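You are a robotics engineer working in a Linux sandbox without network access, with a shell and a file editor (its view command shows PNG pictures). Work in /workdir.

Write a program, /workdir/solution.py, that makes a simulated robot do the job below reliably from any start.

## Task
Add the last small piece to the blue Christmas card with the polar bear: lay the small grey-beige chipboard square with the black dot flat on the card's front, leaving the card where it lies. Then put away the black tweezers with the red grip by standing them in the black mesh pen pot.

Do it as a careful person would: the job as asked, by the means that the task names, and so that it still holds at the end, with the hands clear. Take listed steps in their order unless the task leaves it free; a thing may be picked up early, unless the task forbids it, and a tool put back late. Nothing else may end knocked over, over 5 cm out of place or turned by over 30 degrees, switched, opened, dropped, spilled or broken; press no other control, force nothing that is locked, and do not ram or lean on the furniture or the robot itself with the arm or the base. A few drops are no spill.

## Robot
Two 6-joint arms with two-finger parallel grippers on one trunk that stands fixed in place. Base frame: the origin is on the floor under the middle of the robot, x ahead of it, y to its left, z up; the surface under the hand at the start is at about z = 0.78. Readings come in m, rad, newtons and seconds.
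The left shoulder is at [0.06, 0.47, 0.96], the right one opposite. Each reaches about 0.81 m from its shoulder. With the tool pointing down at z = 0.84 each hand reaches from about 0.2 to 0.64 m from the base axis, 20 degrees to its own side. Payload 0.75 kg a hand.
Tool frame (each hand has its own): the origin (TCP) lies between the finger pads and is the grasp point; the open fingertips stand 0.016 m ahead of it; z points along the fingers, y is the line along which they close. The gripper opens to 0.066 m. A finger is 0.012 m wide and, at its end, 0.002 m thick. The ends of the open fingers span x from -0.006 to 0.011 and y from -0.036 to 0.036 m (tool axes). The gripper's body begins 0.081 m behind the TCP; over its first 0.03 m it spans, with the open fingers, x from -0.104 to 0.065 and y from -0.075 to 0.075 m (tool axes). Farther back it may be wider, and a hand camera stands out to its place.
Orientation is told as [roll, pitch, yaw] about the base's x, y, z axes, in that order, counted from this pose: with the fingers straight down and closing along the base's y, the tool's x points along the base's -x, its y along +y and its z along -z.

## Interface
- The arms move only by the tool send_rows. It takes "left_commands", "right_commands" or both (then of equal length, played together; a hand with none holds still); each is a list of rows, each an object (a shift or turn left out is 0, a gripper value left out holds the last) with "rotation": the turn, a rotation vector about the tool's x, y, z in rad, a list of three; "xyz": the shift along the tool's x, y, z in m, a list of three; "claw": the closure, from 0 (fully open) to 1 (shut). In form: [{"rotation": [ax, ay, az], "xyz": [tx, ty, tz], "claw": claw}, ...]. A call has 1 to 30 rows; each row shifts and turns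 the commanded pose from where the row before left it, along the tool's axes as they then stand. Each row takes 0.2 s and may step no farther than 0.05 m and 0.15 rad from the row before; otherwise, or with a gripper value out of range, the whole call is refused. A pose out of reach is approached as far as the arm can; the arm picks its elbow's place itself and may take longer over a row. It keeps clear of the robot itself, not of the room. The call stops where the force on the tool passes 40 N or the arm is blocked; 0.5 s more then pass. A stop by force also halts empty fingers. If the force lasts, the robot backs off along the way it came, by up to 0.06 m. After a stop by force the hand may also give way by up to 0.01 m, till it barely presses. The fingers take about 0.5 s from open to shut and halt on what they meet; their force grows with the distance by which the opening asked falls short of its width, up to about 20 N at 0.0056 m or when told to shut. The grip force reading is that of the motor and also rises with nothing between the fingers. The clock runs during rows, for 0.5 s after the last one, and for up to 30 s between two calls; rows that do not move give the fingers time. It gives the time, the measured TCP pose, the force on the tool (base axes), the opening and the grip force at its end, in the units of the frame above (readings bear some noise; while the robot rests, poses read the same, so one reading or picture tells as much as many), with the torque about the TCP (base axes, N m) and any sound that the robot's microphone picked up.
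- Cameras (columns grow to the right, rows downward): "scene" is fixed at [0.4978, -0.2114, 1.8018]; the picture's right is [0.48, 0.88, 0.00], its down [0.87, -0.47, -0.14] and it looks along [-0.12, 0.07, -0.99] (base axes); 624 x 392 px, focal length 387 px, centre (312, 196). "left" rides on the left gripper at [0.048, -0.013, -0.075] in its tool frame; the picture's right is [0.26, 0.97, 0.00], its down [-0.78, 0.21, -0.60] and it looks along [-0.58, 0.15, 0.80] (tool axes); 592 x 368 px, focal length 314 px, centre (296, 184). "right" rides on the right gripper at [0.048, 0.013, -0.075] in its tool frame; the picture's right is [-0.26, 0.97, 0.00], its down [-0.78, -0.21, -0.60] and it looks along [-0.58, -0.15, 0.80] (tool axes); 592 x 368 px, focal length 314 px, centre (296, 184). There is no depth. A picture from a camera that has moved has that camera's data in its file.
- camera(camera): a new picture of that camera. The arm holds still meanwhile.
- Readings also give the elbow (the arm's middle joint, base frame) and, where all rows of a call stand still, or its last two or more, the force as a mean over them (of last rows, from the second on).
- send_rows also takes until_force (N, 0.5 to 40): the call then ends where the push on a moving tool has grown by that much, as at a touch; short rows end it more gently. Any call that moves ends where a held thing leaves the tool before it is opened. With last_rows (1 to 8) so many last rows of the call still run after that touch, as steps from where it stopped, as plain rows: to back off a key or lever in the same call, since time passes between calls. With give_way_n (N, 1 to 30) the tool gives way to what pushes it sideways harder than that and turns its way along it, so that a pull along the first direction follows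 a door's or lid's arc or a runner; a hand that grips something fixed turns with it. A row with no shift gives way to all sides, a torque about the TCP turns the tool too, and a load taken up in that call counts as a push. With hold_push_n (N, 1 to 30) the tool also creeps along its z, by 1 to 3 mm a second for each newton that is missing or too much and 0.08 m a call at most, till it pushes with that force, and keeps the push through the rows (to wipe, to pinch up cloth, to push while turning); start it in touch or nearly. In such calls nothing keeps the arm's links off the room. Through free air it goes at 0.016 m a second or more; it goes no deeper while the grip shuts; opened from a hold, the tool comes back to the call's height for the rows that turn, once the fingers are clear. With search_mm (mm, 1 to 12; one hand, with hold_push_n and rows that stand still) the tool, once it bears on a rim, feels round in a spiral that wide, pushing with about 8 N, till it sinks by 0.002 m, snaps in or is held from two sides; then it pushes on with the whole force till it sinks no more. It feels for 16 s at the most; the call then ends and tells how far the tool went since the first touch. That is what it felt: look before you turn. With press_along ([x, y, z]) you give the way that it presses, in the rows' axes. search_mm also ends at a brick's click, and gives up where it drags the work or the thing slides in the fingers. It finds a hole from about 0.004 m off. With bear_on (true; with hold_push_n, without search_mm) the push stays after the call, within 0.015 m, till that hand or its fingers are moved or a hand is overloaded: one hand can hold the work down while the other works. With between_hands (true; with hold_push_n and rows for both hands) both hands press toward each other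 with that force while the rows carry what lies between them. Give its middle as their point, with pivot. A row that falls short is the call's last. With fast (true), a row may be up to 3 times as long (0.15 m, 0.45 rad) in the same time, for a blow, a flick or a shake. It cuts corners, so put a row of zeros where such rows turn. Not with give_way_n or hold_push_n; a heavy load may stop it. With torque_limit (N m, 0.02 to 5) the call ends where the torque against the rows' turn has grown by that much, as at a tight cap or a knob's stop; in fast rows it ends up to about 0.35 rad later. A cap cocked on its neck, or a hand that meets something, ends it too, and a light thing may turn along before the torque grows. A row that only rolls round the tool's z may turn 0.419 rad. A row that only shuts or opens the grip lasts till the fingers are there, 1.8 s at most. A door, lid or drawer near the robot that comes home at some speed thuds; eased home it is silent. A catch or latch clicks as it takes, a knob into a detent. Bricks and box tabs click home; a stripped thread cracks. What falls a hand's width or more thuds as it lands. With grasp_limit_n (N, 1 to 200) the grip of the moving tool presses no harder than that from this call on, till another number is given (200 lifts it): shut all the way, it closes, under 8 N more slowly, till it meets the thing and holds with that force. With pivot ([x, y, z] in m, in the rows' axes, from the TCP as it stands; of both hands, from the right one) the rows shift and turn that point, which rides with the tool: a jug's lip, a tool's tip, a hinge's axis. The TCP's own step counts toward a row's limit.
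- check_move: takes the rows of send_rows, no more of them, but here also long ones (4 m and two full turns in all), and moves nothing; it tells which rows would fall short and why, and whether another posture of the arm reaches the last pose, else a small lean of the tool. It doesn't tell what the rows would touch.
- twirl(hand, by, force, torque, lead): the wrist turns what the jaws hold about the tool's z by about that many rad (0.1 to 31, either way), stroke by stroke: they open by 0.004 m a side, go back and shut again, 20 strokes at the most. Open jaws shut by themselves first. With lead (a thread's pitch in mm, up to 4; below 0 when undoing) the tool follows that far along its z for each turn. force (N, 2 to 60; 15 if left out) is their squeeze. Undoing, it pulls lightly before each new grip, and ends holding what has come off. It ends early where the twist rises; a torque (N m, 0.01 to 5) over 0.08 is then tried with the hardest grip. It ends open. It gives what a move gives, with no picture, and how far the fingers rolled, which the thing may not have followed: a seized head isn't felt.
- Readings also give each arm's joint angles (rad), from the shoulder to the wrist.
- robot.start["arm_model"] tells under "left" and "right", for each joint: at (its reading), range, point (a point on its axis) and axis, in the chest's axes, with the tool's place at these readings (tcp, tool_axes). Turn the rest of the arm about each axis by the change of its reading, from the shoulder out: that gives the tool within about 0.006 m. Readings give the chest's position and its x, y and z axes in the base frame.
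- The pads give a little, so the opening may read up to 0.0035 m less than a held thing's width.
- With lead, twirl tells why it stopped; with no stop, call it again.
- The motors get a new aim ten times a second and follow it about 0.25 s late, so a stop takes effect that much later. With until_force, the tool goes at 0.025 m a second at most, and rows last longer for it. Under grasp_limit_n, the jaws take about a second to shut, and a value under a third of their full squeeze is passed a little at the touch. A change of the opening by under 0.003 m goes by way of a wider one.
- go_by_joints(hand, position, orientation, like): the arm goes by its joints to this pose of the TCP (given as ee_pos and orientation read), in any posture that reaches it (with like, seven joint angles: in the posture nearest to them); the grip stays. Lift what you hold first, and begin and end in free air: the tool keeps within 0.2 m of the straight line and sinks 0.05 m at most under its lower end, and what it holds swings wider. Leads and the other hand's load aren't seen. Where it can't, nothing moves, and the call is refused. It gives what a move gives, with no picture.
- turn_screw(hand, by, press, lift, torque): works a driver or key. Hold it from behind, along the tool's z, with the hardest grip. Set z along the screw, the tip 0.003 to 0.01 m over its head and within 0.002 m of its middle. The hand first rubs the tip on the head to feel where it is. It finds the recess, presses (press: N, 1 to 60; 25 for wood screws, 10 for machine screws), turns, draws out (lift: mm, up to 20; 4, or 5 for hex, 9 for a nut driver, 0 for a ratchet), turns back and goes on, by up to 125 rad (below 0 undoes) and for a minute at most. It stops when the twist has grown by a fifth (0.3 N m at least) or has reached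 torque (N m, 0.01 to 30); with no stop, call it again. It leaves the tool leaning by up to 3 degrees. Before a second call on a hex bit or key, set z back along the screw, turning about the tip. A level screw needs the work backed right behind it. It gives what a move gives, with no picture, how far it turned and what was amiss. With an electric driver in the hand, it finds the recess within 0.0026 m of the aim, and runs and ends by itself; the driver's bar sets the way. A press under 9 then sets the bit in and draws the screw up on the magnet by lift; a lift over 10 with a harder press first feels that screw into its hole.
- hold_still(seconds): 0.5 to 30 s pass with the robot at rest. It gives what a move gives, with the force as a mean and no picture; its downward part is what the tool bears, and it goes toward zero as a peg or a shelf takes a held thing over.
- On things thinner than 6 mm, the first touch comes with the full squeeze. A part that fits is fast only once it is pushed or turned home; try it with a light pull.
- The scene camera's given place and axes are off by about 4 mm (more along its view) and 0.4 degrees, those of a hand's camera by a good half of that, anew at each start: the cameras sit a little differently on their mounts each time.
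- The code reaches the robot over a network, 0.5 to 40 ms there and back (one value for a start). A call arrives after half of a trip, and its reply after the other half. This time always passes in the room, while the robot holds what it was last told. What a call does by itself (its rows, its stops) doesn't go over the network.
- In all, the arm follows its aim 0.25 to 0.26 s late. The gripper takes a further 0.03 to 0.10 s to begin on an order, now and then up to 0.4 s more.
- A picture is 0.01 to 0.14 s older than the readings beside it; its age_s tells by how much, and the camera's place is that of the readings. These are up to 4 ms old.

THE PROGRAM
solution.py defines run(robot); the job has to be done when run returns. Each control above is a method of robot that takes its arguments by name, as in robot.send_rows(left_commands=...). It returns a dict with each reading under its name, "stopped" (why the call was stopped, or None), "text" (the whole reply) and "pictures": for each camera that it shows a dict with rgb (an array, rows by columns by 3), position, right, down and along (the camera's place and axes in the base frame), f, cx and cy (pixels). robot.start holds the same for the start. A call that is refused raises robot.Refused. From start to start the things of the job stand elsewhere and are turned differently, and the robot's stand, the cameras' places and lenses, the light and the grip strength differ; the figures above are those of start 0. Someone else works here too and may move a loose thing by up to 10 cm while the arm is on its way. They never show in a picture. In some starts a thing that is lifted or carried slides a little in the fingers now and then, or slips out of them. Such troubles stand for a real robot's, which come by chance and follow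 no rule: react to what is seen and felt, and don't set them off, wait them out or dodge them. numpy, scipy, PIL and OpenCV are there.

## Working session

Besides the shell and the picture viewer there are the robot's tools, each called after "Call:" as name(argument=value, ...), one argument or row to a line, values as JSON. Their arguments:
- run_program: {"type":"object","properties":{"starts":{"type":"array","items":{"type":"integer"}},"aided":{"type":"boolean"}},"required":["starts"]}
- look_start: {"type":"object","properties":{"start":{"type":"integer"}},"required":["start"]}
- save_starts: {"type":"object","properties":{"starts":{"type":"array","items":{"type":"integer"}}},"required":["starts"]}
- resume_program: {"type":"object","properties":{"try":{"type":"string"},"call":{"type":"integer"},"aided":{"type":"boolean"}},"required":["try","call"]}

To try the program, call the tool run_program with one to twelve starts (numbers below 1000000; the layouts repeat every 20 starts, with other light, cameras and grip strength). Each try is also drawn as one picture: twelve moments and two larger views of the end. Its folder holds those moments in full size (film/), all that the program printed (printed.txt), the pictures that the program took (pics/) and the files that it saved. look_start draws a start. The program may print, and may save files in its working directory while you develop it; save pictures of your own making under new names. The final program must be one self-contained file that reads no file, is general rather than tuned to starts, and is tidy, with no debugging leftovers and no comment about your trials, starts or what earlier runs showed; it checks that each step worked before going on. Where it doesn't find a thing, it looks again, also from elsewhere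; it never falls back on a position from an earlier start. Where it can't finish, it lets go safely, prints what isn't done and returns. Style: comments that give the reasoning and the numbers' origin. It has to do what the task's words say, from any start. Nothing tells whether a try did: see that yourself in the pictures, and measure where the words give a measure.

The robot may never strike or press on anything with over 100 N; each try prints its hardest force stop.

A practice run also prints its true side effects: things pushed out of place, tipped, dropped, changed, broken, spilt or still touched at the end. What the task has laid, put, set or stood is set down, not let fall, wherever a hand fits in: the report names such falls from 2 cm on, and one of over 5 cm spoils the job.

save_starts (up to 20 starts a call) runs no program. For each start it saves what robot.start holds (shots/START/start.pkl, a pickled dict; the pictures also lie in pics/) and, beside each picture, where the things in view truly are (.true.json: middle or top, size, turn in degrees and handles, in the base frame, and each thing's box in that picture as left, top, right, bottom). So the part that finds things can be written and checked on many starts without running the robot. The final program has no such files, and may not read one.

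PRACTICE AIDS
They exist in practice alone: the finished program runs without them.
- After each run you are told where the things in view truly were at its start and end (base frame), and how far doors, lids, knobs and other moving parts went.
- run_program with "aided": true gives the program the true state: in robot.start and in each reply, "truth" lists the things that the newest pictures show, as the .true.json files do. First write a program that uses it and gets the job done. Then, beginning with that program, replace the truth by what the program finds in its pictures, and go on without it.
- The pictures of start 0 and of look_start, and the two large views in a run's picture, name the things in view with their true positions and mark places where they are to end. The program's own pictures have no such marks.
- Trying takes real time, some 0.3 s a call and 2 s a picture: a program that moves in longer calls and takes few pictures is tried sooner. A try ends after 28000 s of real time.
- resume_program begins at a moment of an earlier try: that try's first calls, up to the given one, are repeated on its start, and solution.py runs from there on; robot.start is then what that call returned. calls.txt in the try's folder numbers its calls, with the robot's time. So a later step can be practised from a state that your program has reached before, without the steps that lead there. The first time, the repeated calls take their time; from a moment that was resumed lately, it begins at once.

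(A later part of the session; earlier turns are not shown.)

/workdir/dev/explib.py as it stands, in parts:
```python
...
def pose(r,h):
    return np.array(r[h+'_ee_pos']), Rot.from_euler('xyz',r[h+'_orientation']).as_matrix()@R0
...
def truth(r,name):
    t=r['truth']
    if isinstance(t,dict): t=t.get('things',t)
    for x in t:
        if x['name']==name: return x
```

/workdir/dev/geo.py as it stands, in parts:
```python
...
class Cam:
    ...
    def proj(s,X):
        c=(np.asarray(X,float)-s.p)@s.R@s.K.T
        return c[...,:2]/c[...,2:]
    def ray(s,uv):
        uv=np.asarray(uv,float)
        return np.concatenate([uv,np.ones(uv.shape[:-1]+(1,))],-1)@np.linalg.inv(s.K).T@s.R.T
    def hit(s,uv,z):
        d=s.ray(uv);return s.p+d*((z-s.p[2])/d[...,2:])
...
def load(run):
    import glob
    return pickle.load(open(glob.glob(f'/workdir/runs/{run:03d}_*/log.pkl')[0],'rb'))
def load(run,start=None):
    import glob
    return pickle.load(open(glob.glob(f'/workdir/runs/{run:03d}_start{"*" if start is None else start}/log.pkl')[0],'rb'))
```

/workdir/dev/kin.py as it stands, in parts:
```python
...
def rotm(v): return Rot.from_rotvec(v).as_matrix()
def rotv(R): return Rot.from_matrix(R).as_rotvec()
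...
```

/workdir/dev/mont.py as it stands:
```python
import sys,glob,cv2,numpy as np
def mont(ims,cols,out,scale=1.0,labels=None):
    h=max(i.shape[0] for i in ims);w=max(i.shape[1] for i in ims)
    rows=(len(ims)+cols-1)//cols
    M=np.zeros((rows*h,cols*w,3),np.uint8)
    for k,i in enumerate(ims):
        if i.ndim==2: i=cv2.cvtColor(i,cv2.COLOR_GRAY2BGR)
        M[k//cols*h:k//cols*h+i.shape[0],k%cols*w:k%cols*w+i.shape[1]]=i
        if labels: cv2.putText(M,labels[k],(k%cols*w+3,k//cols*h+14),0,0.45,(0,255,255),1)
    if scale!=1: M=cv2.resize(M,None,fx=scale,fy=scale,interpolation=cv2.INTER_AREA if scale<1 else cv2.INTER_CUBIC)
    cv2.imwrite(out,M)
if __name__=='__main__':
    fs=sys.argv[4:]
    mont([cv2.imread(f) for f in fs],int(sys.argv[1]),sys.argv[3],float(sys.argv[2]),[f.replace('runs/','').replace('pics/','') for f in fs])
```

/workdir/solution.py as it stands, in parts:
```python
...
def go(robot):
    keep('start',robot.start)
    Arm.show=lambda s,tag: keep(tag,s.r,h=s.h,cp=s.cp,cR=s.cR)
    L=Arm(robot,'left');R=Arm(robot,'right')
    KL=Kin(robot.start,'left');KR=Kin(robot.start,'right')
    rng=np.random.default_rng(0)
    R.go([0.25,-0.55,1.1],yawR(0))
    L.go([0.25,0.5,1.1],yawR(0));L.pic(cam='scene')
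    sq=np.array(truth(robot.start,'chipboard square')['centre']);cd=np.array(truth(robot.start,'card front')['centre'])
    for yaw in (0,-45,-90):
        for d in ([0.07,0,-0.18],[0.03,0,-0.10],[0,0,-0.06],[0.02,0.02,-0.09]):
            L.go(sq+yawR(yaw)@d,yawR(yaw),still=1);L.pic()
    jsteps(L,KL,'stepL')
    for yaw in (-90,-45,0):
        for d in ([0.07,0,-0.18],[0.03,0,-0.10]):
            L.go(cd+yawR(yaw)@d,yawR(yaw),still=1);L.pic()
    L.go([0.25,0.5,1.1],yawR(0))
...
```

```bash
cd /workdir/dev; python3 -c "
from geo import *
from kin import *
from explib import pose
np.set_printoptions(suppress=True,linewidth=200)
std=set(load(3,1)[1]['r'].keys())
for s in (1,7,2,23):
  L=load(3,s);st=L[0]['r']
  print('start',s)
  for e in L:
    if e['tag']=='go':
        h=e['h']
        mp,mR=pose(e['r'],h)
        ex={k:v for k,v in e['r'].items() if k not in std and 'allow' not in k}
        if ex or e['r']['stopped']: print(h,e['r']['time_s'],e['cp'].round(3),mp,e['r'][h+'_joint angles'],ex,e['r']['stopped'])
" | cut -c1-900
```

```text
start 1
start 7
left 49.0 [0.413 0.017 0.962] [0.4148 0.0215 0.9666] [0.901, 0.976, 0.0, 0.3, 0.002, 1.85, -0.672] {'left hand out of reach, approached as far as the arm can': 'row 5 (row 5: the arm is stretched; short by 0.005 m and 0.0 rad)'} None
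left 50.0 [ 0.413 -0.023  0.882] [0.413  0.0056 0.9264] [0.92, 1.061, 0.0, 0.269, 0.002, 1.806, -0.653] {'left hand out of reach, approached as far as the arm can': 'row 2 (row 2: the arm is stretched; short by 0.021 m and 0.0 rad)'} None
left 54.9 [ 0.343 -0.053  0.962] [ 0.3705 -0.0118  0.9511] [0.998, 1.014, 0.0, 0.278, 0.002, 1.857, 0.543] {'left hand out of reach, approached as far as the arm can': 'row 4 (row 4: the arm is stretched; short by 0.014 m and 0.105 rad)'} None
left 55.7 [ 0.383 -0.053  0.882] [ 0.3741 -0.0163  0.9454] [0.997, 1.037, 0.0, 0.251, 0.002, 1.843, 0.543] {'left hand out of reach, approached as far as the arm can': 'row 1 (row 1: the arm is stretched; short by 0.011 m and 0.0 rad)'} None
left 60.1 [0.25 0.5  1.1 ] [0.4975 0.5099 1.1409] [-0.113, 0.415, 0.0, 0.709, 0.056, 2.051, -0.588] {'stops so far': '1, the hardest at 40 N', 'stopped in row 16 (left hand)': 'the force on the tool passed its limit at 40 N (the readings are from after the stop); the commanded pose is now the measured one'} stopped in row 16 (left hand): the force on the tool passed its limit at 40 N (the readings are from after the stop); the commanded pose is now the measured one
right 62.3 [ 0.28 -0.3   1.05] [ 0.275  -0.3015  1.053 ] [0.658, -0.283, 0.0, 1.894, 0.009, 1.531, 0.654] {'stops so far': '1, the hardest at 40 N'} None
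right 64.2 [ 0.35 -0.1   1.  ] [ 0.3492 -0.1019  1.0037] [0.904, 0.384, 0.0, 1.227, 0.002, 1.525, 0.562] {'stops so far': '1, the hardest at 40 N'} None
right 66.0 [ 0.48 -0.22  1.  ] [ 0.4774 -0.2201  1.0029] [0.538, 0.459, 0.0, 1.11, 0.005, 1.571, 0.538] {'stops so far': '1, the hardest at 40 N'} None
right 67.4 [ 0.55 -0.2   0.92] [ 0.5488 -0.1993  0.9274] [0.539, 0.564, 0.0, 1.22, -0.108, 1.082, 0.571] {'stops so far': '1, the hardest at 40 N'} None
right 68.5 [ 0.6  -0.19  0.87] [ 0.5948 -0.1902  0.8728] [0.513, 0.731, 0.0, 1.129, -0.115, 0.92, 0.552] {'stops so far': '1, the hardest at 40 N'} None
right 71.7 [ 0.621 -0.223  0.936] [ 0.6182 -0.2229  0.9334] [0.45, 0.731, 0.0, 0.915, -0.113, 1.159, -0.946] {'stops so far': '1, the hardest at 40 N'} None
right 72.9 [ 0.645 -0.201  0.882] [ 0.6425 -0.2005  0.8832] [0.468, 0.929, 0.0, 0.714, -0.124, 1.162, -0.929] {'stops so far': '1, the hardest at 40 N'} None
right 73.8 [ 0.648 -0.171  0.884] [ 0.6478 -0.1709  0.8857] [0.51, 1.117, 0.0, 0.337, -0.131, 1.354, -0.913] {'stops so far': '1, the hardest at 40 N'} None
right 75.2 [ 0.642 -0.213  0.894] [ 0.6375 -0.2117  0.8727] [0.34, 0.801, 0.0, 1.037, 0.335, 0.88, -1.302] {'stops so far': '1, the hardest at 40 N'} None
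right 76.4 [ 0.628 -0.247  0.919] [ 0.6243 -0.245   0.8997] [0.288, 0.675, 0.0, 1.178, 0.368, 0.878, -1.37] {'stops so far': '1, the hardest at 40 N'} None
right 77.6 [ 0.623 -0.228  0.879] [ 0.6231 -0.2285  0.8844] [0.319, 0.688, 0.0, 1.223, 0.38, 0.775, -1.374] {'stops so far': '1, the hardest at 40 N'} None
right 104.6 [ 0.3  -0.3   1.05] [ 0.3031 -0.2982  1.0485] [0.613, -0.202, 0.0, 1.831, 0.005, 1.511, 0.613] {'stops so far': '1, the hardest at 40 N'} None
start 2
start 23
left 49.8 [ 0.388 -0.039  0.882] [ 0.3858 -0.0048  0.947 ] [0.969, 1.03, 0.0, 0.26, 0.003, 1.852, -0.604] {'left hand out of reach, approached as far as the arm can': 'row 1 (row 1: the arm is stretched; short by 0.01 m and 0.0 rad)'} None
left 54.5 [ 0.318 -0.069  0.962] [ 0.3524 -0.0193  0.9696] [1.031, 0.99, 0.0, 0.26, 0.002, 1.883, 0.471] {'left hand out of reach, approached as far as the arm can': 'row 3 (row 3: the arm is stretched; short by 0.015 m and 0.105 rad)'} None
left 55.3 [ 0.358 -0.069  0.882] [ 0.3557 -0.0242  0.9568] [1.031, 1.019, 0.0, 0.244, 0.002, 1.862, 0.469] {'left hand out of reach, approached as far as the arm can': 'row 1 (row 1: the arm is stretched; short by 0.01 m and 0.0 rad)'} None
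left 59.0 [0.25 0.5  1.1 ] [0.5375 0.444  1.1345] [0.045, 0.675, 0.0, 0.262, 0.026, 2.194, -0.501] {'left hand out of reach, approached as far as the arm can': 'row 14 (row 14: joint 5 at its end (1 is at the shoulder); short by 0.007 m and 0.0 rad)'} None
right 61.1 [ 0.28 -0.3   1.05] [ 0.2747 -0.3019  1.049 ] [0.661, -0.284, 0.0, 1.908, 0.005, 1.52, 0.66] {'the left forearm leant on something, up to 9 N': ''} None
right 71.9 [ 0.645 -0.251  0.882] [ 0.6426 -0.2538  0.883 ] [0.382, 0.813, 0.0, 0.934, -0.094, 1.054, -1.016] {'the left forearm leant on something, up to 4 N': ''} None
right 74.2 [ 0.642 -0.263  0.894] [ 0.639  -0.2613  0.8727] [0.253, 0.747, 0.0, 1.14, 0.389, 0.862, -1.426] {'the left forearm leant on something, up to 4 N': ''} None
```

```bash
cd /workdir/dev; python3 -c "
from geo import *
ims=[];ch=[]
for s in (1,7,2,23):
  L=[e for e in load(3,s) if e['tag']=='pic' and e['cam']=='left']
  i=L[2]['r']['pictures']['left']['rgb'][0:170,160:410]
  ims.append(cv2.resize(i[...,::-1],None,fx=3,fy=3,interpolation=cv2.INTER_NEAREST))
  f=i.astype('float32')+4
  c=(f[...,1]-f[...,2])/f.sum(2)
  if s in(1,23): ch.append(cv2.resize(np.clip(c*1800,0,255).astype('uint8'),None,fx=3,fy=3,interpolation=cv2.INTER_NEAREST))
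mont(ims+ch,2,'/tmp/a.png')
"
```

```text
(no output)
```

View /tmp/a.png

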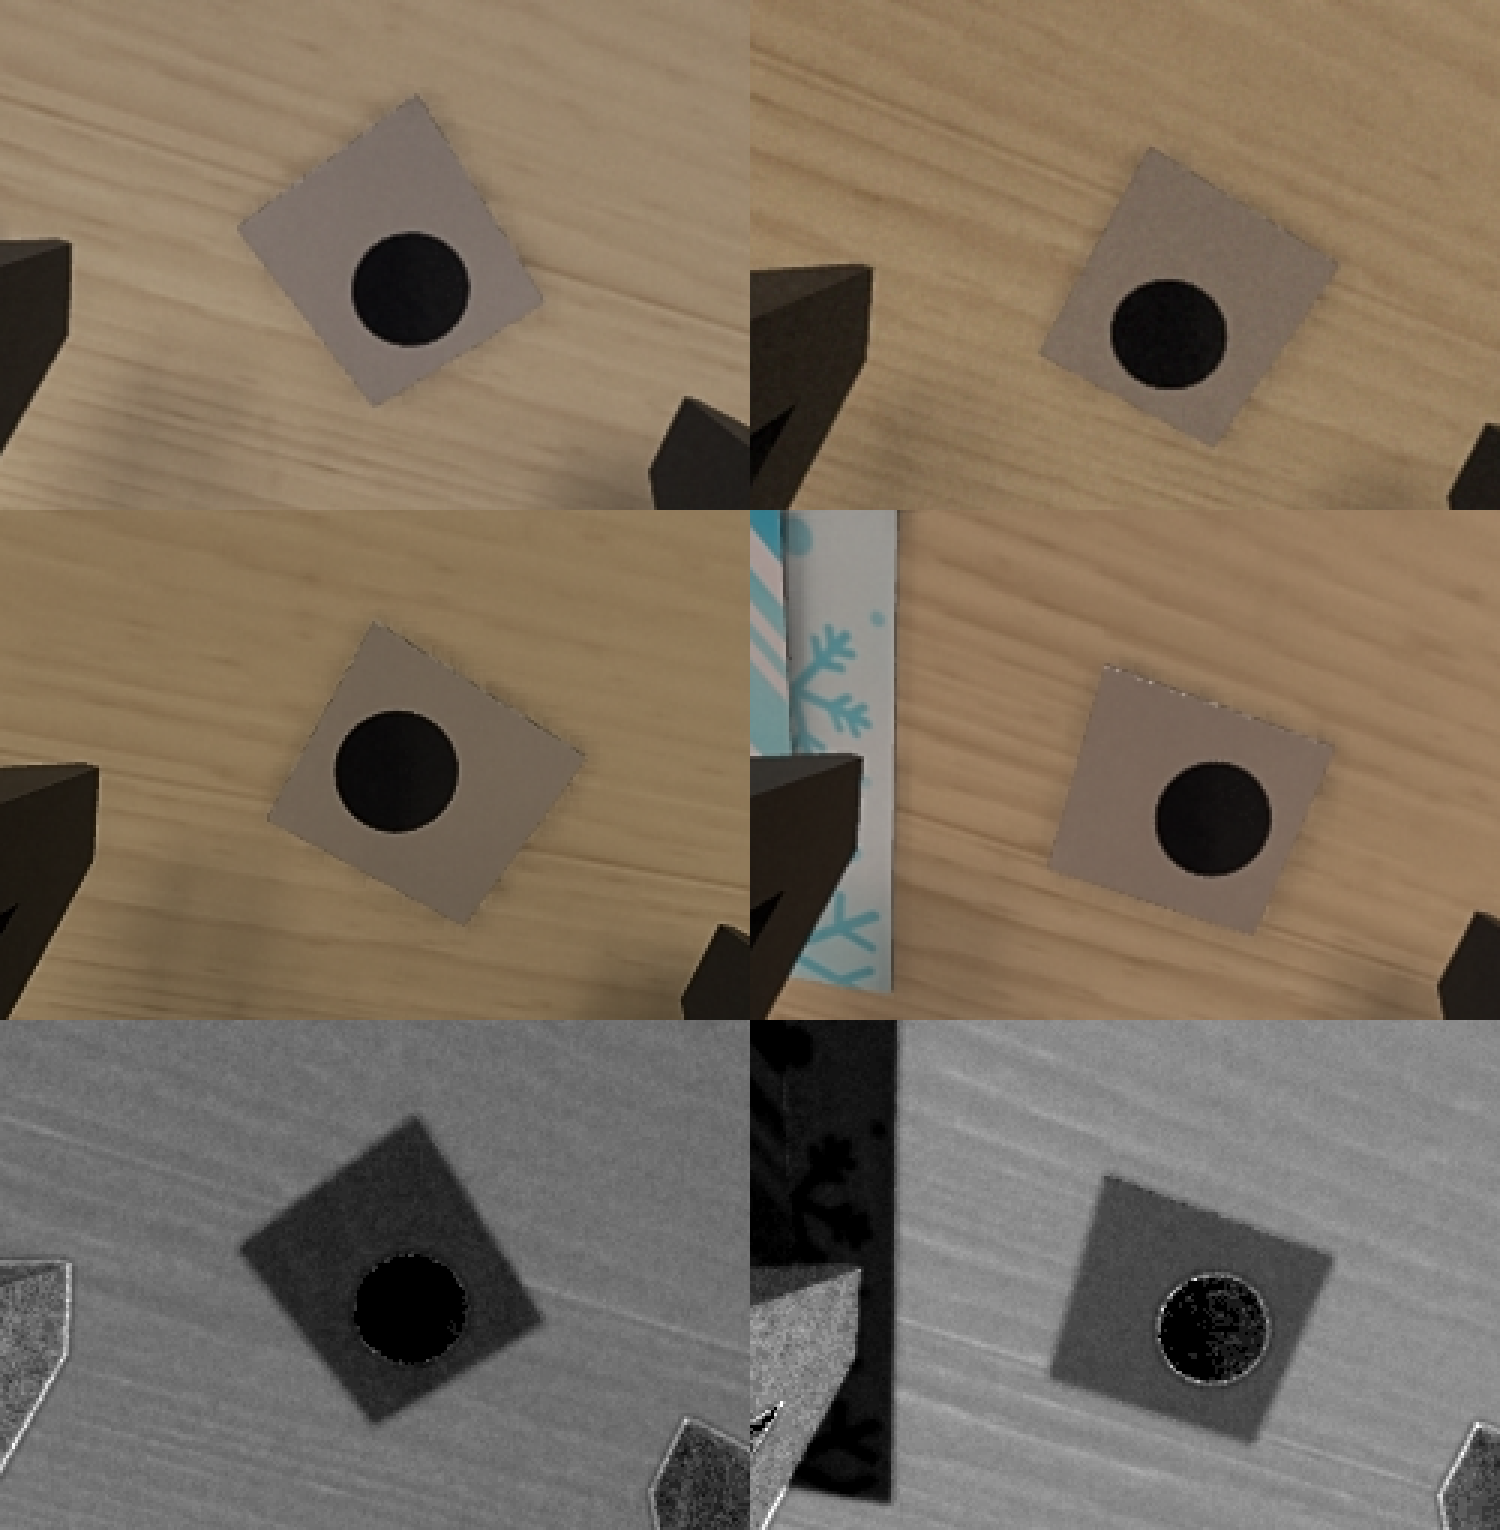

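```bash
cd /workdir/dev; cat > sqcal.py <<'EOF'
from geo import *
from kin import *
from explib import pose,truth
from scipy.ndimage import map_coordinates,gaussian_filter1d
from scipy.optimize import least_squares
np.set_printoptions(suppress=True,linewidth=200)
def samp(img,uv): return map_coordinates(img,[uv[...,1],uv[...,0]],order=1,mode='nearest')
def edges(img,pts,nrm,r=4):
    s=np.arange(-r-2,r+2.01,0.25)
    pr=samp(img,pts[:,None]+nrm[:,None]*s[None,:,None])
    g=gaussian_filter1d(pr,4,axis=1,order=1)
    k=g[:,8:-8].argmax(1)+8;i=np.arange(len(k))
    d=0.5*(g[i,k-1]-g[i,k+1])/np.minimum(g[i,k-1]-2*g[i,k]+g[i,k+1],-1e-9)
    return pts+nrm*(s[k]+0.25*np.clip(d,-1,1))[:,None]
def measure(c,T):
    f=c.rgb.astype('float32');lum=f.mean(2)
    uv=c.proj(T['centre'])
    n,lab,st,ce=cv2.connectedComponentsWithStats((cv2.blur(lum,(3,3))<50).astype('uint8'))
    k=min([i for i in range(1,n) if 100<st[i,4]<4000],key=lambda i:np.linalg.norm(ce[i]-uv))
    ch=cv2.GaussianBlur((f[...,1]-f[...,2])/(f.sum(2)+12),(0,0),0.8)
    r=np.sqrt(st[k,4]/np.pi);a=np.linspace(0,2*np.pi,48,endpoint=False);N=np.c_[np.cos(a),np.sin(a)]
    ins=np.median(samp(ch,ce[k]+N*r*1.3));out=np.median(samp(ch,ce[k]+N*r*4))
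    m=(ch<(ins+out)/2)|(cv2.dilate((lab==k).astype('uint8'),np.ones((5,5)))>0)
    _,l2=cv2.connectedComponents(cv2.morphologyEx(m.astype('uint8'),cv2.MORPH_OPEN,np.ones((3,3))))
    m=l2==l2[int(ce[k][1]),int(ce[k][0])]
    P=c.hit(np.argwhere(m)[:,::-1],0.781)[:,:2]
    box=cv2.boxPoints(cv2.minAreaRect((P*1000).astype('float32')))/1000
    mid=box.mean(0);ang=(np.arctan2(*(box-mid).T[::-1])-np.radians(T['yaw']))%(2*np.pi)
    box=box[np.argsort(ang)];q=c.proj(np.c_[box,[.781]*4])
    ci=np.median(np.stack([samp(f[...,j],ce[k]+N*r*1.3) for j in range(3)],1),0)
    E=[]
    for j in range(4):
        a_,b=q[j],q[(j+1)%4];t=np.linspace(.1,.9,20)[:,None];d=(b-a_)/np.linalg.norm(b-a_);nn=np.array([d[1],-d[0]])
        if nn@(a_-q.mean(0))<0: nn=-nn
        E.append(edges(ch,a_+(b-a_)*t,np.tile(nn,(20,1))))
    return dict(E=E,D=edges(lum,ce[k]+N*r,N,3),mid=mid)
def res(c,m,x,shape):
    # x: rotvec, pos of square top in the read frame
    R=rotm(x[:3]);o=(c.p-x[3:])@R;out=[]
    C=shape[:8].reshape(4,2);sc=c.K[0,0]/np.linalg.norm(o)
    for j in range(4):
        d=c.ray(m['E'][j])@R;a,b=C[j],C[(j+1)%4];t=(b-a)/np.linalg.norm(b-a);n=np.array([t[1],-t[0]])
        v=[((o+d*((z-o[2])/d[:,2:]))[:,:2]-a)@n for z in (0,-shape[12])]
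        out.append(np.minimum(*v)*sc-shape[13])
    d=c.ray(m['D'])@R
    v=[np.linalg.norm((o+d*((z-o[2])/d[:,2:]))[:,:2]-shape[8:10],axis=1)-shape[10] for z in (0,shape[11])]
    out.append(np.minimum(*v)*sc-shape[14])
    return np.concatenate(out)
if __name__=='__main__':
  V=[]
  for s in (1,7,2,23):
    LL=load(3,s);T=truth(LL[0]['r'],'chipboard square')
    for e in [e for e in LL if e['tag']=='pic' and e['cam']=='left'][:12]:
        c=Cam(e['r']['pictures']['left']);m=measure(c,T)
        V.append(dict(s=s,c=c,m=m,T=T,e=e,x=np.r_[0,0,np.radians(T['yaw']),m['mid'],.781]))
  def mk(y): return np.r_[y[0],.018,-y[0],.018,-y[0],-.018,y[0],-.018,y[1:]]
  y=np.array([.0165,0.001,0.004,0.008,0.001,0.001,0,0])
  def allres(y):
    out=[]
    for v in V:
        r=least_squares(lambda x:res(v['c'],v['m'],x,mk(y)),v['x'],loss='soft_l1',f_scale=0.3,x_scale=[1,1,1,.03,.03,.03],xtol=1e-12,ftol=1e-12);v['x']=r.x;v['rms']=r.fun.std();out.append(r.fun)
    return np.concatenate(out)
  for it in range(3):
    r0=allres(y);st=np.r_[[2e-5]*6,.05,.05]
    J=np.array([(allres(y+np.eye(8)[i]*st[i])-r0) for i in range(8)]).T;w=1/np.sqrt(1+(r0/.3)**2)
    y=y-np.linalg.lstsq(J*w[:,None],r0*w,rcond=None)[0]*st;print(y*1000,r0.std())
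  allres(y)
  for v in V:
    T=v['T'];Rt=rotm([0,0,np.radians(T['yaw'])]);D=Rt@rotm(v['x'][:3]).T
    p,R=pose(v['e']['last'],'left');pt=np.r_[T['centre'][:2],.781]+D@(p-v['x'][3:])
    print(v['s'],'rms %.2f'%v['rms'],'rot err',np.degrees(rotv(D)).round(2),'tcp err',((pt-p)*1e3).round(1),v['e']['last']['left_joint angles'])
EOF
time python3 sqcal.py
```

```text
[  16.52054256    0.21151719    4.56878415    8.84030238    0.43623872    0.46526341 -944.5833308  -332.29936332] 1.25997164729748
[  16.43198034    0.11112609    4.61390439    8.99479455    0.3118221     0.39672471 -843.02194185 -384.86773561] 0.31063129243455023
[  16.39487683    0.07559126    4.61183454    9.04237755    0.27927219    0.38781995 -903.13401701 -455.19677202] 0.2524115246653467
1 rms 0.15 rot err [0.64 1.08 1.93] tcp err [ 6.  -1.2 -9.8] [0.867, 0.251, 0.0, 1.56, 0.007, 1.325, 0.862]
1 rms 0.18 rot err [0.6  0.81 2.25] tcp err [ 3.4  1.4 -4.7] [0.806, 0.422, 0.0, 1.567, 0.007, 1.14, 0.799]
1 rms 0.18 rot err [-0.22  0.01  2.14] tcp err [ 1.3  3.6 -2. ] [0.761, 0.55, 0.0, 1.503, 0.007, 1.087, 0.756]
1 rms 0.16 rot err [0.19 1.18 2.44] tcp err [ 3.3  2.1 -1.8] [0.757, 0.461, 0.0, 1.606, 0.007, 1.093, 0.752]
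1 rms 0.17 rot err [-0.43  1.42  2.18] tcp err [ 8.1 -3.8 -6. ] [0.752, 0.215, 0.0, 1.655, 0.009, 1.288, -0.038]
1 rms 0.18 rot err [-1.08  1.94  1.85] tcp err [ 7.2  1.1 -2.8] [0.752, 0.398, 0.0, 1.614, 0.009, 1.127, -0.04]
1 rms 0.18 rot err [-0.44  2.04  2.12] tcp err [ 5.5  1.2 -1. ] [0.757, 0.546, 0.0, 1.51, 0.009, 1.086, -0.037]
1 rms 0.18 rot err [-1.35  2.43  1.81] tcp err [ 7.1  1.4 -1.9] [0.716, 0.485, 0.0, 1.564, 0.009, 1.112, -0.079]
1 rms 0.17 rot err [-1.68  2.91  1.43] tcp err [10.9 -4.9 -8.2] [0.641, 0.298, 0.0, 1.548, 0.009, 1.323, -0.934]
1 rms 0.15 rot err [-1.86  3.26  1.42] tcp err [ 9.2 -2.  -4.3] [0.707, 0.428, 0.0, 1.557, 0.009, 1.143, -0.871]
1 rms 0.20 rot err [-1.93  2.4   1.85] tcp err [ 6.3 -0.5 -1.6] [0.756, 0.548, 0.0, 1.51, 0.009, 1.082, -0.82]
1 rms 0.18 rot err [-2.62  2.32  1.78] tcp err [ 5.9 -0.9 -3.9] [0.7, 0.548, 0.0, 1.468, 0.009, 1.155, -0.874]
7 rms 0.34 rot err [-1.33  0.62  5.55] tcp err [  0.5  -4.9 -14.2] [0.85, 0.246, 0.0, 1.571, 0.007, 1.321, 0.848]
7 rms 0.32 rot err [-1.7   0.79  5.5 ] tcp err [ 1.  -2.  -7.1] [0.787, 0.426, 0.0, 1.571, 0.007, 1.138, 0.785]
7 rms 0.33 rot err [-3.06  0.35  5.79] tcp err [ 0.1 -0.1 -3.9] [0.749, 0.552, 0.0, 1.503, 0.005, 1.087, 0.745]
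7 rms 0.26 rot err [-2.67  0.77  5.56] tcp err [ 1.2 -0.9 -5.7] [0.744, 0.456, 0.0, 1.606, 0.005, 1.093, 0.74]
7 rms 0.36 rot err [-5.02  1.22  5.56] tcp err [  0.4   1.7 -14.1] [0.735, 0.211, 0.0, 1.653, 0.007, 1.288, -0.051]
7 rms 0.31 rot err [-2.27  1.92  5.46] tcp err [ 1.  -3.  -5.6] [0.737, 0.401, 0.0, 1.609, 0.007, 1.133, -0.052]
7 rms 0.29 rot err [-2.98  0.41  6.05] tcp err [-1.3 -1.1 -4.1] [0.742, 0.555, 0.0, 1.497, 0.007, 1.091, -0.051]
7 rms 0.31 rot err [-2.84  1.04  5.62] tcp err [-0.4 -2.2 -4.6] [0.702, 0.489, 0.0, 1.553, 0.007, 1.115, -0.089]
7 rms 0.31 rot err [-2.16  2.12  4.62] tcp err [ 0.8 -5.5 -6.9] [0.621, 0.302, 0.0, 1.541, 0.009, 1.326, -0.948]
7 rms 0.25 rot err [-1.7   1.74  5.71] tcp err [-1.6 -3.7 -4.2] [0.689, 0.431, 0.0, 1.553, 0.01, 1.145, -0.892]
7 rms 0.41 rot err [-1.92  0.43  5.92] tcp err [-3.  -2.2 -3.6] [0.74, 0.55, 0.0, 1.504, 0.01, 1.089, -0.841]
7 rms 0.30 rot err [-1.45  1.39  5.7 ] tcp err [-2.1 -3.  -3.1] [0.684, 0.545, 0.0, 1.468, 0.01, 1.159, -0.895]
2 rms 0.19 rot err [ 1.93 -2.03 -3.17] tcp err [  5.7  -8.4 -12.7] [0.876, 0.195, 0.0, 1.646, 0.005, 1.299, 0.874]
2 rms 0.24 rot err [ 1.97 -1.36 -3.1 ] tcp err [ 4.5 -6.4 -7.4] [0.812, 0.374, 0.0, 1.646, 0.005, 1.11, 0.81]
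2 rms 0.26 rot err [ 1.99 -1.69 -3.47] tcp err [ 2.2 -5.2 -5.2] [0.763, 0.496, 0.0, 1.604, 0.005, 1.044, 0.761]
2 rms 0.22 rot err [ 1.72 -1.05 -3.64] tcp err [ 3.6 -5.4 -5. ] [0.761, 0.41, 0.0, 1.686, 0.005, 1.059, 0.757]
2 rms 0.20 rot err [ 0.77 -0.92 -3.07] tcp err [ 7.4 -7.1 -8.5] [0.757, 0.161, 0.0, 1.73, 0.005, 1.269, -0.03]
2 rms 0.21 rot err [ 0.48 -0.92 -3.93] tcp err [ 4.7 -5.5 -5.7] [0.757, 0.34, 0.0, 1.707, 0.005, 1.094, -0.03]
2 rms 0.25 rot err [ 1.3  -0.16 -3.85] tcp err [ 3.4 -6.  -4. ] [0.759, 0.492, 0.0, 1.606, 0.005, 1.047, -0.028]
2 rms 0.26 rot err [ 0.73 -0.16 -4.29] tcp err [ 4.4 -5.5 -4.7] [0.719, 0.433, 0.0, 1.648, 0.005, 1.079, -0.07]
2 rms 0.26 rot err [-1.45  0.18 -4.53] tcp err [  9.6  -2.9 -15.1] [0.637, 0.237, 0.0, 1.63, 0.007, 1.3, -0.932]
2 rms 0.28 rot err [-1.5   0.79 -4.5 ] tcp err [ 6.6 -3.8 -9. ] [0.705, 0.372, 0.0, 1.642, 0.007, 1.115, -0.867]
2 rms 0.32 rot err [-0.78 -0.72 -4.32] tcp err [ 2.1 -5.1 -5. ] [0.759, 0.492, 0.0, 1.602, 0.005, 1.049, -0.815]
2 rms 0.30 rot err [-1.43 -0.76 -4.05] tcp err [ 2.3 -3.9 -6.9] [0.703, 0.492, 0.0, 1.559, 0.005, 1.122, -0.869]
23 rms 0.38 rot err [-5.52 45.79  3.85] tcp err [146.2   9.4  -7.5] [1.03, 0.476, 0.0, 1.203, 0.003, 1.452, 1.028]
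23 rms 0.16 rot err [-2.7   3.6   2.65] tcp err [ 4.5 -2.8 -0.5] [0.97, 0.625, 0.0, 1.213, 0.003, 1.288, 0.967]
23 rms 0.17 rot err [-2.6   3.28  2.96] tcp err [ 2.3 -3.   0.9] [0.92, 0.735, 0.0, 1.175, 0.003, 1.232, 0.915]
23 rms 0.19 rot err [-3.91  3.44  2.71] tcp err [ 3.5 -1.9  0.1] [0.923, 0.635, 0.0, 1.307, 0.003, 1.223, 0.92]
23 rms 0.17 rot err [-5.62  3.33  1.64] tcp err [ 6.3  1.5 -7.2] [0.935, 0.403, 0.0, 1.374, 0.005, 1.381, 0.155]
23 rms 0.17 rot err [-4.94  3.4   2.02] tcp err [ 3.5 -1.4 -2.1] [0.927, 0.578, 0.0, 1.306, 0.005, 1.258, 0.14]
23 rms 0.19 rot err [-4.75  3.1   2.14] tcp err [ 1.2 -2.2  0.2] [0.92, 0.733, 0.0, 1.162, 0.005, 1.246, 0.133]
23 rms 0.20 rot err [-5.82  2.66  2.26] tcp err [ 2.  -1.6 -2.8] [0.885, 0.654, 0.0, 1.264, 0.005, 1.244, 0.096]
23 rms 0.16 rot err [-4.77  1.59  2.13] tcp err [-1.7 -3.7 -7.7] [0.827, 0.461, 0.0, 1.29, 0.007, 1.412, -0.74]
23 rms 0.17 rot err [-5.12  2.04  2.29] tcp err [-1.4 -3.  -3.6] [0.876, 0.602, 0.0, 1.26, 0.005, 1.281, -0.695]
23 rms 0.23 rot err [-4.71  2.22  2.39] tcp err [-1.6 -3.8 -0. ] [0.918, 0.73, 0.0, 1.178, 0.005, 1.236, -0.651]
23 rms 0.20 rot err [-4.58  1.84  2.46] tcp err [-2.  -4.2 -1. ] [0.869, 0.726, 0.0, 1.159, 0.005, 1.293, -0.702]
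real	0m21.837s
user	0m21.887s
sys	0m0.254s
```

```bash
cd /workdir/dev; cat > fing.py <<'EOF'
from geo import *
from kin import *
from explib import pose
np.set_printoptions(suppress=True,linewidth=200)
ims=[]
for h in ('left','right'):
    acc=[];ps=[];Rs=[]
    for s in range(20):
        d=pickle.load(open(f'../shots/{s}/start.pkl','rb'));c=Cam(d['pictures'][h]);p,R=pose(d,h)
        ps.append(R.T@(c.p-p));Rs.append(R.T@c.R);acc.append(c.rgb.astype('float32'))
    print(h,np.mean(ps,0),np.std(ps,0),np.mean(Rs,0).round(4).tolist(),np.std(Rs,0).max())
    c.p=np.mean(ps,0);c.R=Rot.from_matrix(np.mean(Rs,0)).as_matrix();img=np.median(acc,0)
    for y in (-0.033,0.033):
        Z,X=np.meshgrid(np.arange(0.03,-0.08,-0.0002),np.arange(-0.06,0.03,0.0002),indexing='ij')
        uv=c.proj(np.stack([X,np.full_like(X,y),Z],-1)).astype('float32')
        o=cv2.remap(img,uv[...,0],uv[...,1],cv2.INTER_LINEAR);o=np.ascontiguousarray((255*(o/255)**.5).astype('uint8')[...,::-1])
        o[::50,::3]=(0,255,0);o[::3,::50]=(0,255,0);o[150,::2]=(0,0,255);o[::2,300]=(0,0,255)
        ims.append(o)
mont(ims,4,'/tmp/a.png')
EOF
python3 fing.py
```

```text
left [ 0.04773047 -0.01267405 -0.0750326 ] [0.00026649 0.00019693 0.00020697] [[0.256, -0.7758, -0.5767], [0.9667, 0.2056, 0.1525], [0.0003, -0.5965, 0.8026]] 0.0011506981271522763
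right [ 0.047801    0.0124545  -0.07476396] [0.00051291 0.00059558 0.00014149] [[-0.2564, -0.7756, -0.5768], [0.9666, -0.2059, -0.1529], [-0.0002, -0.5967, 0.8025]] 0.0010654554555882437
```

View /tmp/a.png

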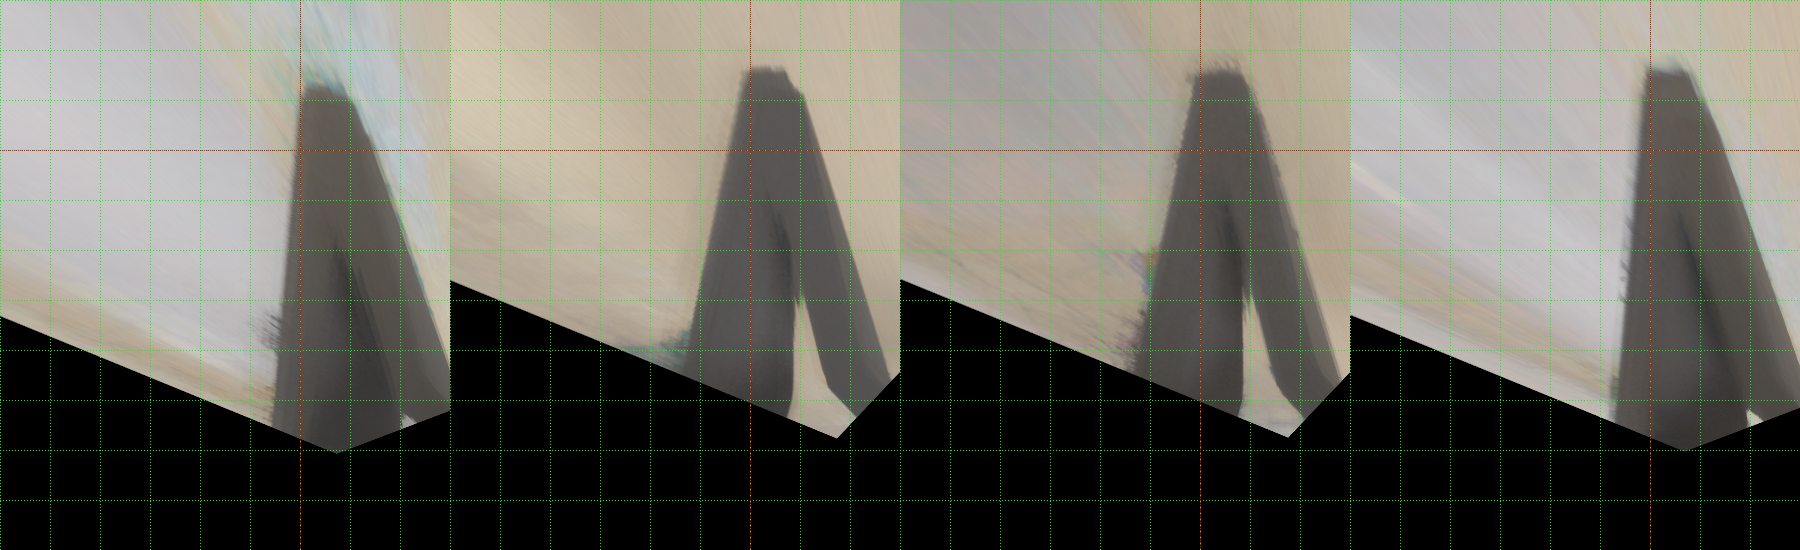

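```bash
cd /workdir/dev; python3 -c "
from geo import *
L=[e for e in load(2) if e['tag']=='pic' and e['cam']=='left']
ims=[]
for k,(a,b) in zip((3,4,5,6),(((183,81),(389,133)),((217,89),(360,125)),((238,94),(341,121)),((264,101),(317,115)))):
  i=L[k]['r']['pictures']['left']['rgb'];print(L[k]['last']['left_width'])
  for (x,y) in (a,b):
    o=(255*(i[y-12:y+43,x-27:x+28]/160.).clip(0,1)**.6).astype('uint8')
    ims.append(cv2.resize(o[...,::-1],None,fx=8,fy=8,interpolation=cv2.INTER_NEAREST))
mont(ims,4,'/tmp/a.png')
"
```

```text
0.0661
0.046
0.0331
0.0171
```

View /tmp/a.png

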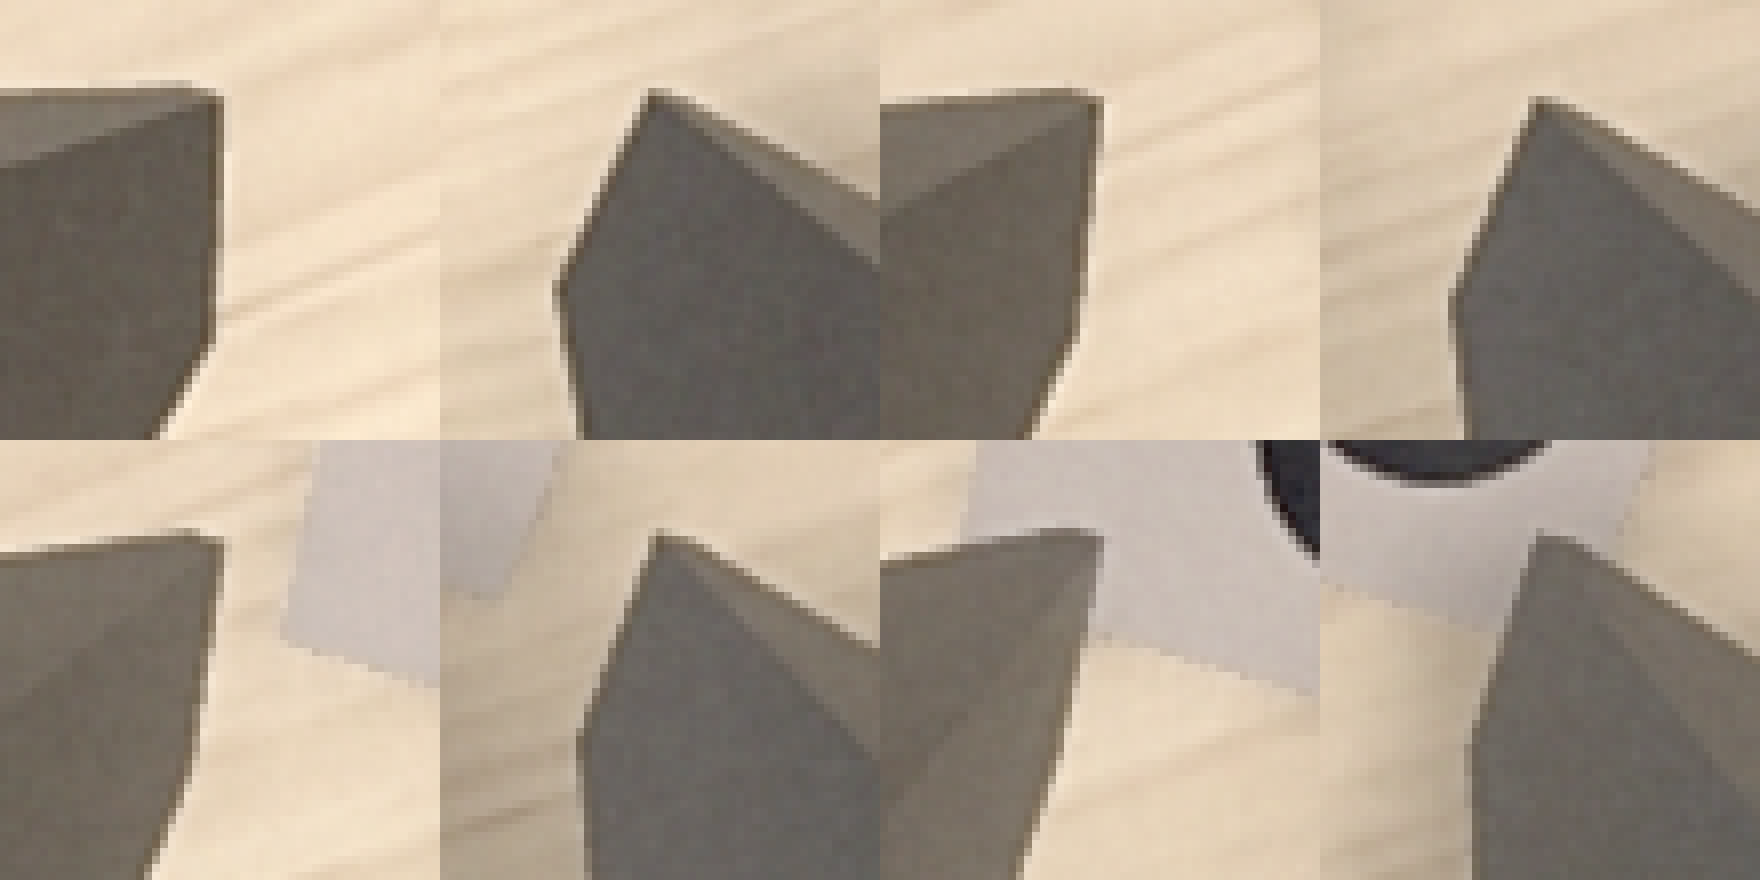

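```bash
cd /workdir/dev; cat > fing2.py <<'EOF'
from geo import *
from kin import *
from explib import pose
from sqcal import edges,samp
from scipy.optimize import least_squares
np.set_printoptions(suppress=True,linewidth=200)
def nominal(h,rgb):
    s=1 if h=='left' else -1
    return Cam(dict(rgb=rgb,position=[0.0478,-0.0126*s,-0.0749],right=[.2562*s,.9666,0],down=[-.7757,.2057*s,-.5966],along=[-.5767,.1527*s,.8025],f=313.6,cx=296,cy=184))
def corners(rgb,guess):
    # guess: per finger [outer far pt, A, B, inner far pt]
    lum=rgb.astype('float32').mean(2);out=[]
    for g in guess:
        lines=[]
        for j in range(3):
            a,b=g[j],g[j+1];d=(b-a)/np.linalg.norm(b-a);n=np.array([d[1],-d[0]])
            if n@((a+b)/2-g.mean(0))<0:n=-n
            t=np.linspace(.15,.85,16)[:,None]
            e=edges(lum,a+(b-a)*t,np.tile(n,(16,1)),3)
            vx,vy,x,y=cv2.fitLine(e.astype('float32'),cv2.DIST_HUBER,0.3,.01,.001).ravel();lines.append(np.cross([x,y,1],[x+vx,y+vy,1.]))
        X=[np.cross(lines[j],lines[j+1]) for j in (0,1)];X=[x[:2]/x[2] for x in X]
        def foot(l,p): l=l/np.linalg.norm(l[:2]);return p-l[:2]*(l@np.r_[p,1])
        out.append([foot(lines[0],g[0]),X[0],X[1],foot(lines[2],g[3])])
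    return np.array(out)
if __name__=='__main__':
  c=nominal('left',None)
  W=[.0661,.046,.0331,.0171]
  obs=np.array([[(183.5,80.5),(182.25,111.6),(387.75,131.5),(375.6,156.75)],[(217.5,88.75),(214.25,119),(359.6,124.4),(348.5,149.75)],[(238.6,93.6),(234.9,123.4),(340.4,120),(330.5,145.6)],[(264.6,100.4),(259,129.1),(316.6,113.75),(308.25,140.25)]])
  for k,sg in enumerate((-1,-1,1,1)):
    r=least_squares(lambda X:np.concatenate([c.proj(X+[0,sg*w/2,0])-obs[i,k] for i,w in enumerate(W)]),[0,0,.016]);print(r.x*1e3,r.fun.std())
  G=np.array([[(130,81),(183.5,79.5),(182.25,111.6),(155,160)],[(435,157),(387.75,131),(375.6,156.75),(386,215)]],float)
  for h in ('left','right'):
    g=G.copy()
    if h=='right': g[...,0]=591-g[...,0]
    A=[]
    for s in range(20):
        rgb=pickle.load(open(f'../shots/{s}/start.pkl','rb'))['pictures'][h]['rgb'];lum=np.log(rgb.astype('float32').mean(2)+20)
        gg=g.copy()
        for f in range(2):
            P=[];N=[]
            for j in range(3):
                a,b=g[f,j],g[f,j+1];d=(b-a)/np.linalg.norm(b-a);n=np.array([d[1],-d[0]]);n*=np.sign(n@((a+b)/2-g[f].mean(0)))
                P+=list(a+(b-a)*np.linspace(.1,.9,10)[:,None]);N+=[n]*10
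            P=np.array(P);N=np.array(N);S=np.mgrid[-20:21,-20:21].reshape(2,-1).T
            sc=np.minimum(samp(lum,S[:,None]+P+N*1.5)-samp(lum,S[:,None]+P-N*1.5),.6).sum(1);gg[f]+=S[sc.argmax()]
        o=corners(rgb,corners(rgb,gg))
        if h=='right': o[...,0]=591-o[...,0]
        A.append(o)
    A=np.array(A);print(h,np.median(A,0).round(1).tolist(),A.mean(0).round(1).tolist(),A.std(0).round(1).tolist())
    print(np.linalg.norm(A[:,0,1]-A[:,1,1],axis=1).round(1))
    c=nominal('left',None);m=A.mean(0)
    for z in (.0145,.016): print(z,(c.hit(m[:,1:3],z)*1e3).round(1).tolist())
EOF
python3 fing2.py
```

```text
[ 9.34202245 -3.79817385 18.23669389] 0.19971946018716527
[-0.55086104 -3.55172989 17.74153448] 0.2169713433471381
[ 9.31491374 -4.01232991 18.10160909] 0.15871409209564044
[-0.71934666 -3.91738138 18.44498387] 0.19198600253017864
left [[[138.5, 88.7], [193.2, 84.9], [191.1, 117.2], [164.1, 167.3]], [[447.6, 161.8], [400.8, 137.3], [387.4, 163.0], [399.1, 220.3]]] [[[139.1, 88.6], [193.6, 85.2], [191.4, 117.6], [164.9, 167.0]], [[447.3, 162.8], [400.6, 137.9], [387.1, 163.7], [398.6, 221.1]]] [[[6.0, 7.0], [6.1, 5.5], [5.7, 5.4], [6.1, 5.9]], [[6.3, 5.1], [6.4, 4.6], [5.8, 4.4], [6.4, 4.5]]]
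[218.8 210.2 213.7 201.3 207.9 214.1 213.  211.5 225.4 221.7 210.8 207.9 224.9 214.8 209.8 207.2 215.2 209.1 220.6 214.4]
0.0145 [[[10.2, -33.0, 14.5], [-0.2, -33.0, 14.5]], [[9.8, 32.3, 14.5], [-0.4, 32.3, 14.5]]]
0.016 [[[9.5, -33.3, 16.0], [-1.0, -33.3, 16.0]], [[9.2, 33.1, 16.0], [-1.2, 33.1, 16.0]]]
right [[[140.1, 89.8], [194.1, 86.1], [192.3, 117.6], [165.3, 167.9]], [[446.8, 163.8], [398.3, 138.2], [386.9, 164.8], [399.1, 222.4]]] [[[138.7, 89.5], [192.7, 86.0], [190.8, 118.1], [164.0, 167.8]], [[446.3, 163.4], [399.3, 137.4], [386.2, 163.6], [397.8, 221.4]]] [[[4.9, 5.9], [5.2, 4.8], [4.8, 4.2], [5.1, 5.3]], [[4.6, 7.7], [5.2, 6.3], [4.8, 6.5], [5.3, 6.9]]]
[212.4 211.5 218.  211.8 206.4 211.9 211.4 220.7 221.6 222.2 202.5 203.8 211.7 208.5 211.2 218.5 205.8 209.2 215.6 223.5]
0.0145 [[[9.8, -33.2, 14.5], [-0.5, -33.1, 14.5]], [[9.8, 31.8, 14.5], [-0.4, 32.0, 14.5]]]
0.016 [[[9.2, -33.6, 16.0], [-1.3, -33.5, 16.0]], [[9.2, 32.6, 16.0], [-1.2, 32.8, 16.0]]]
```

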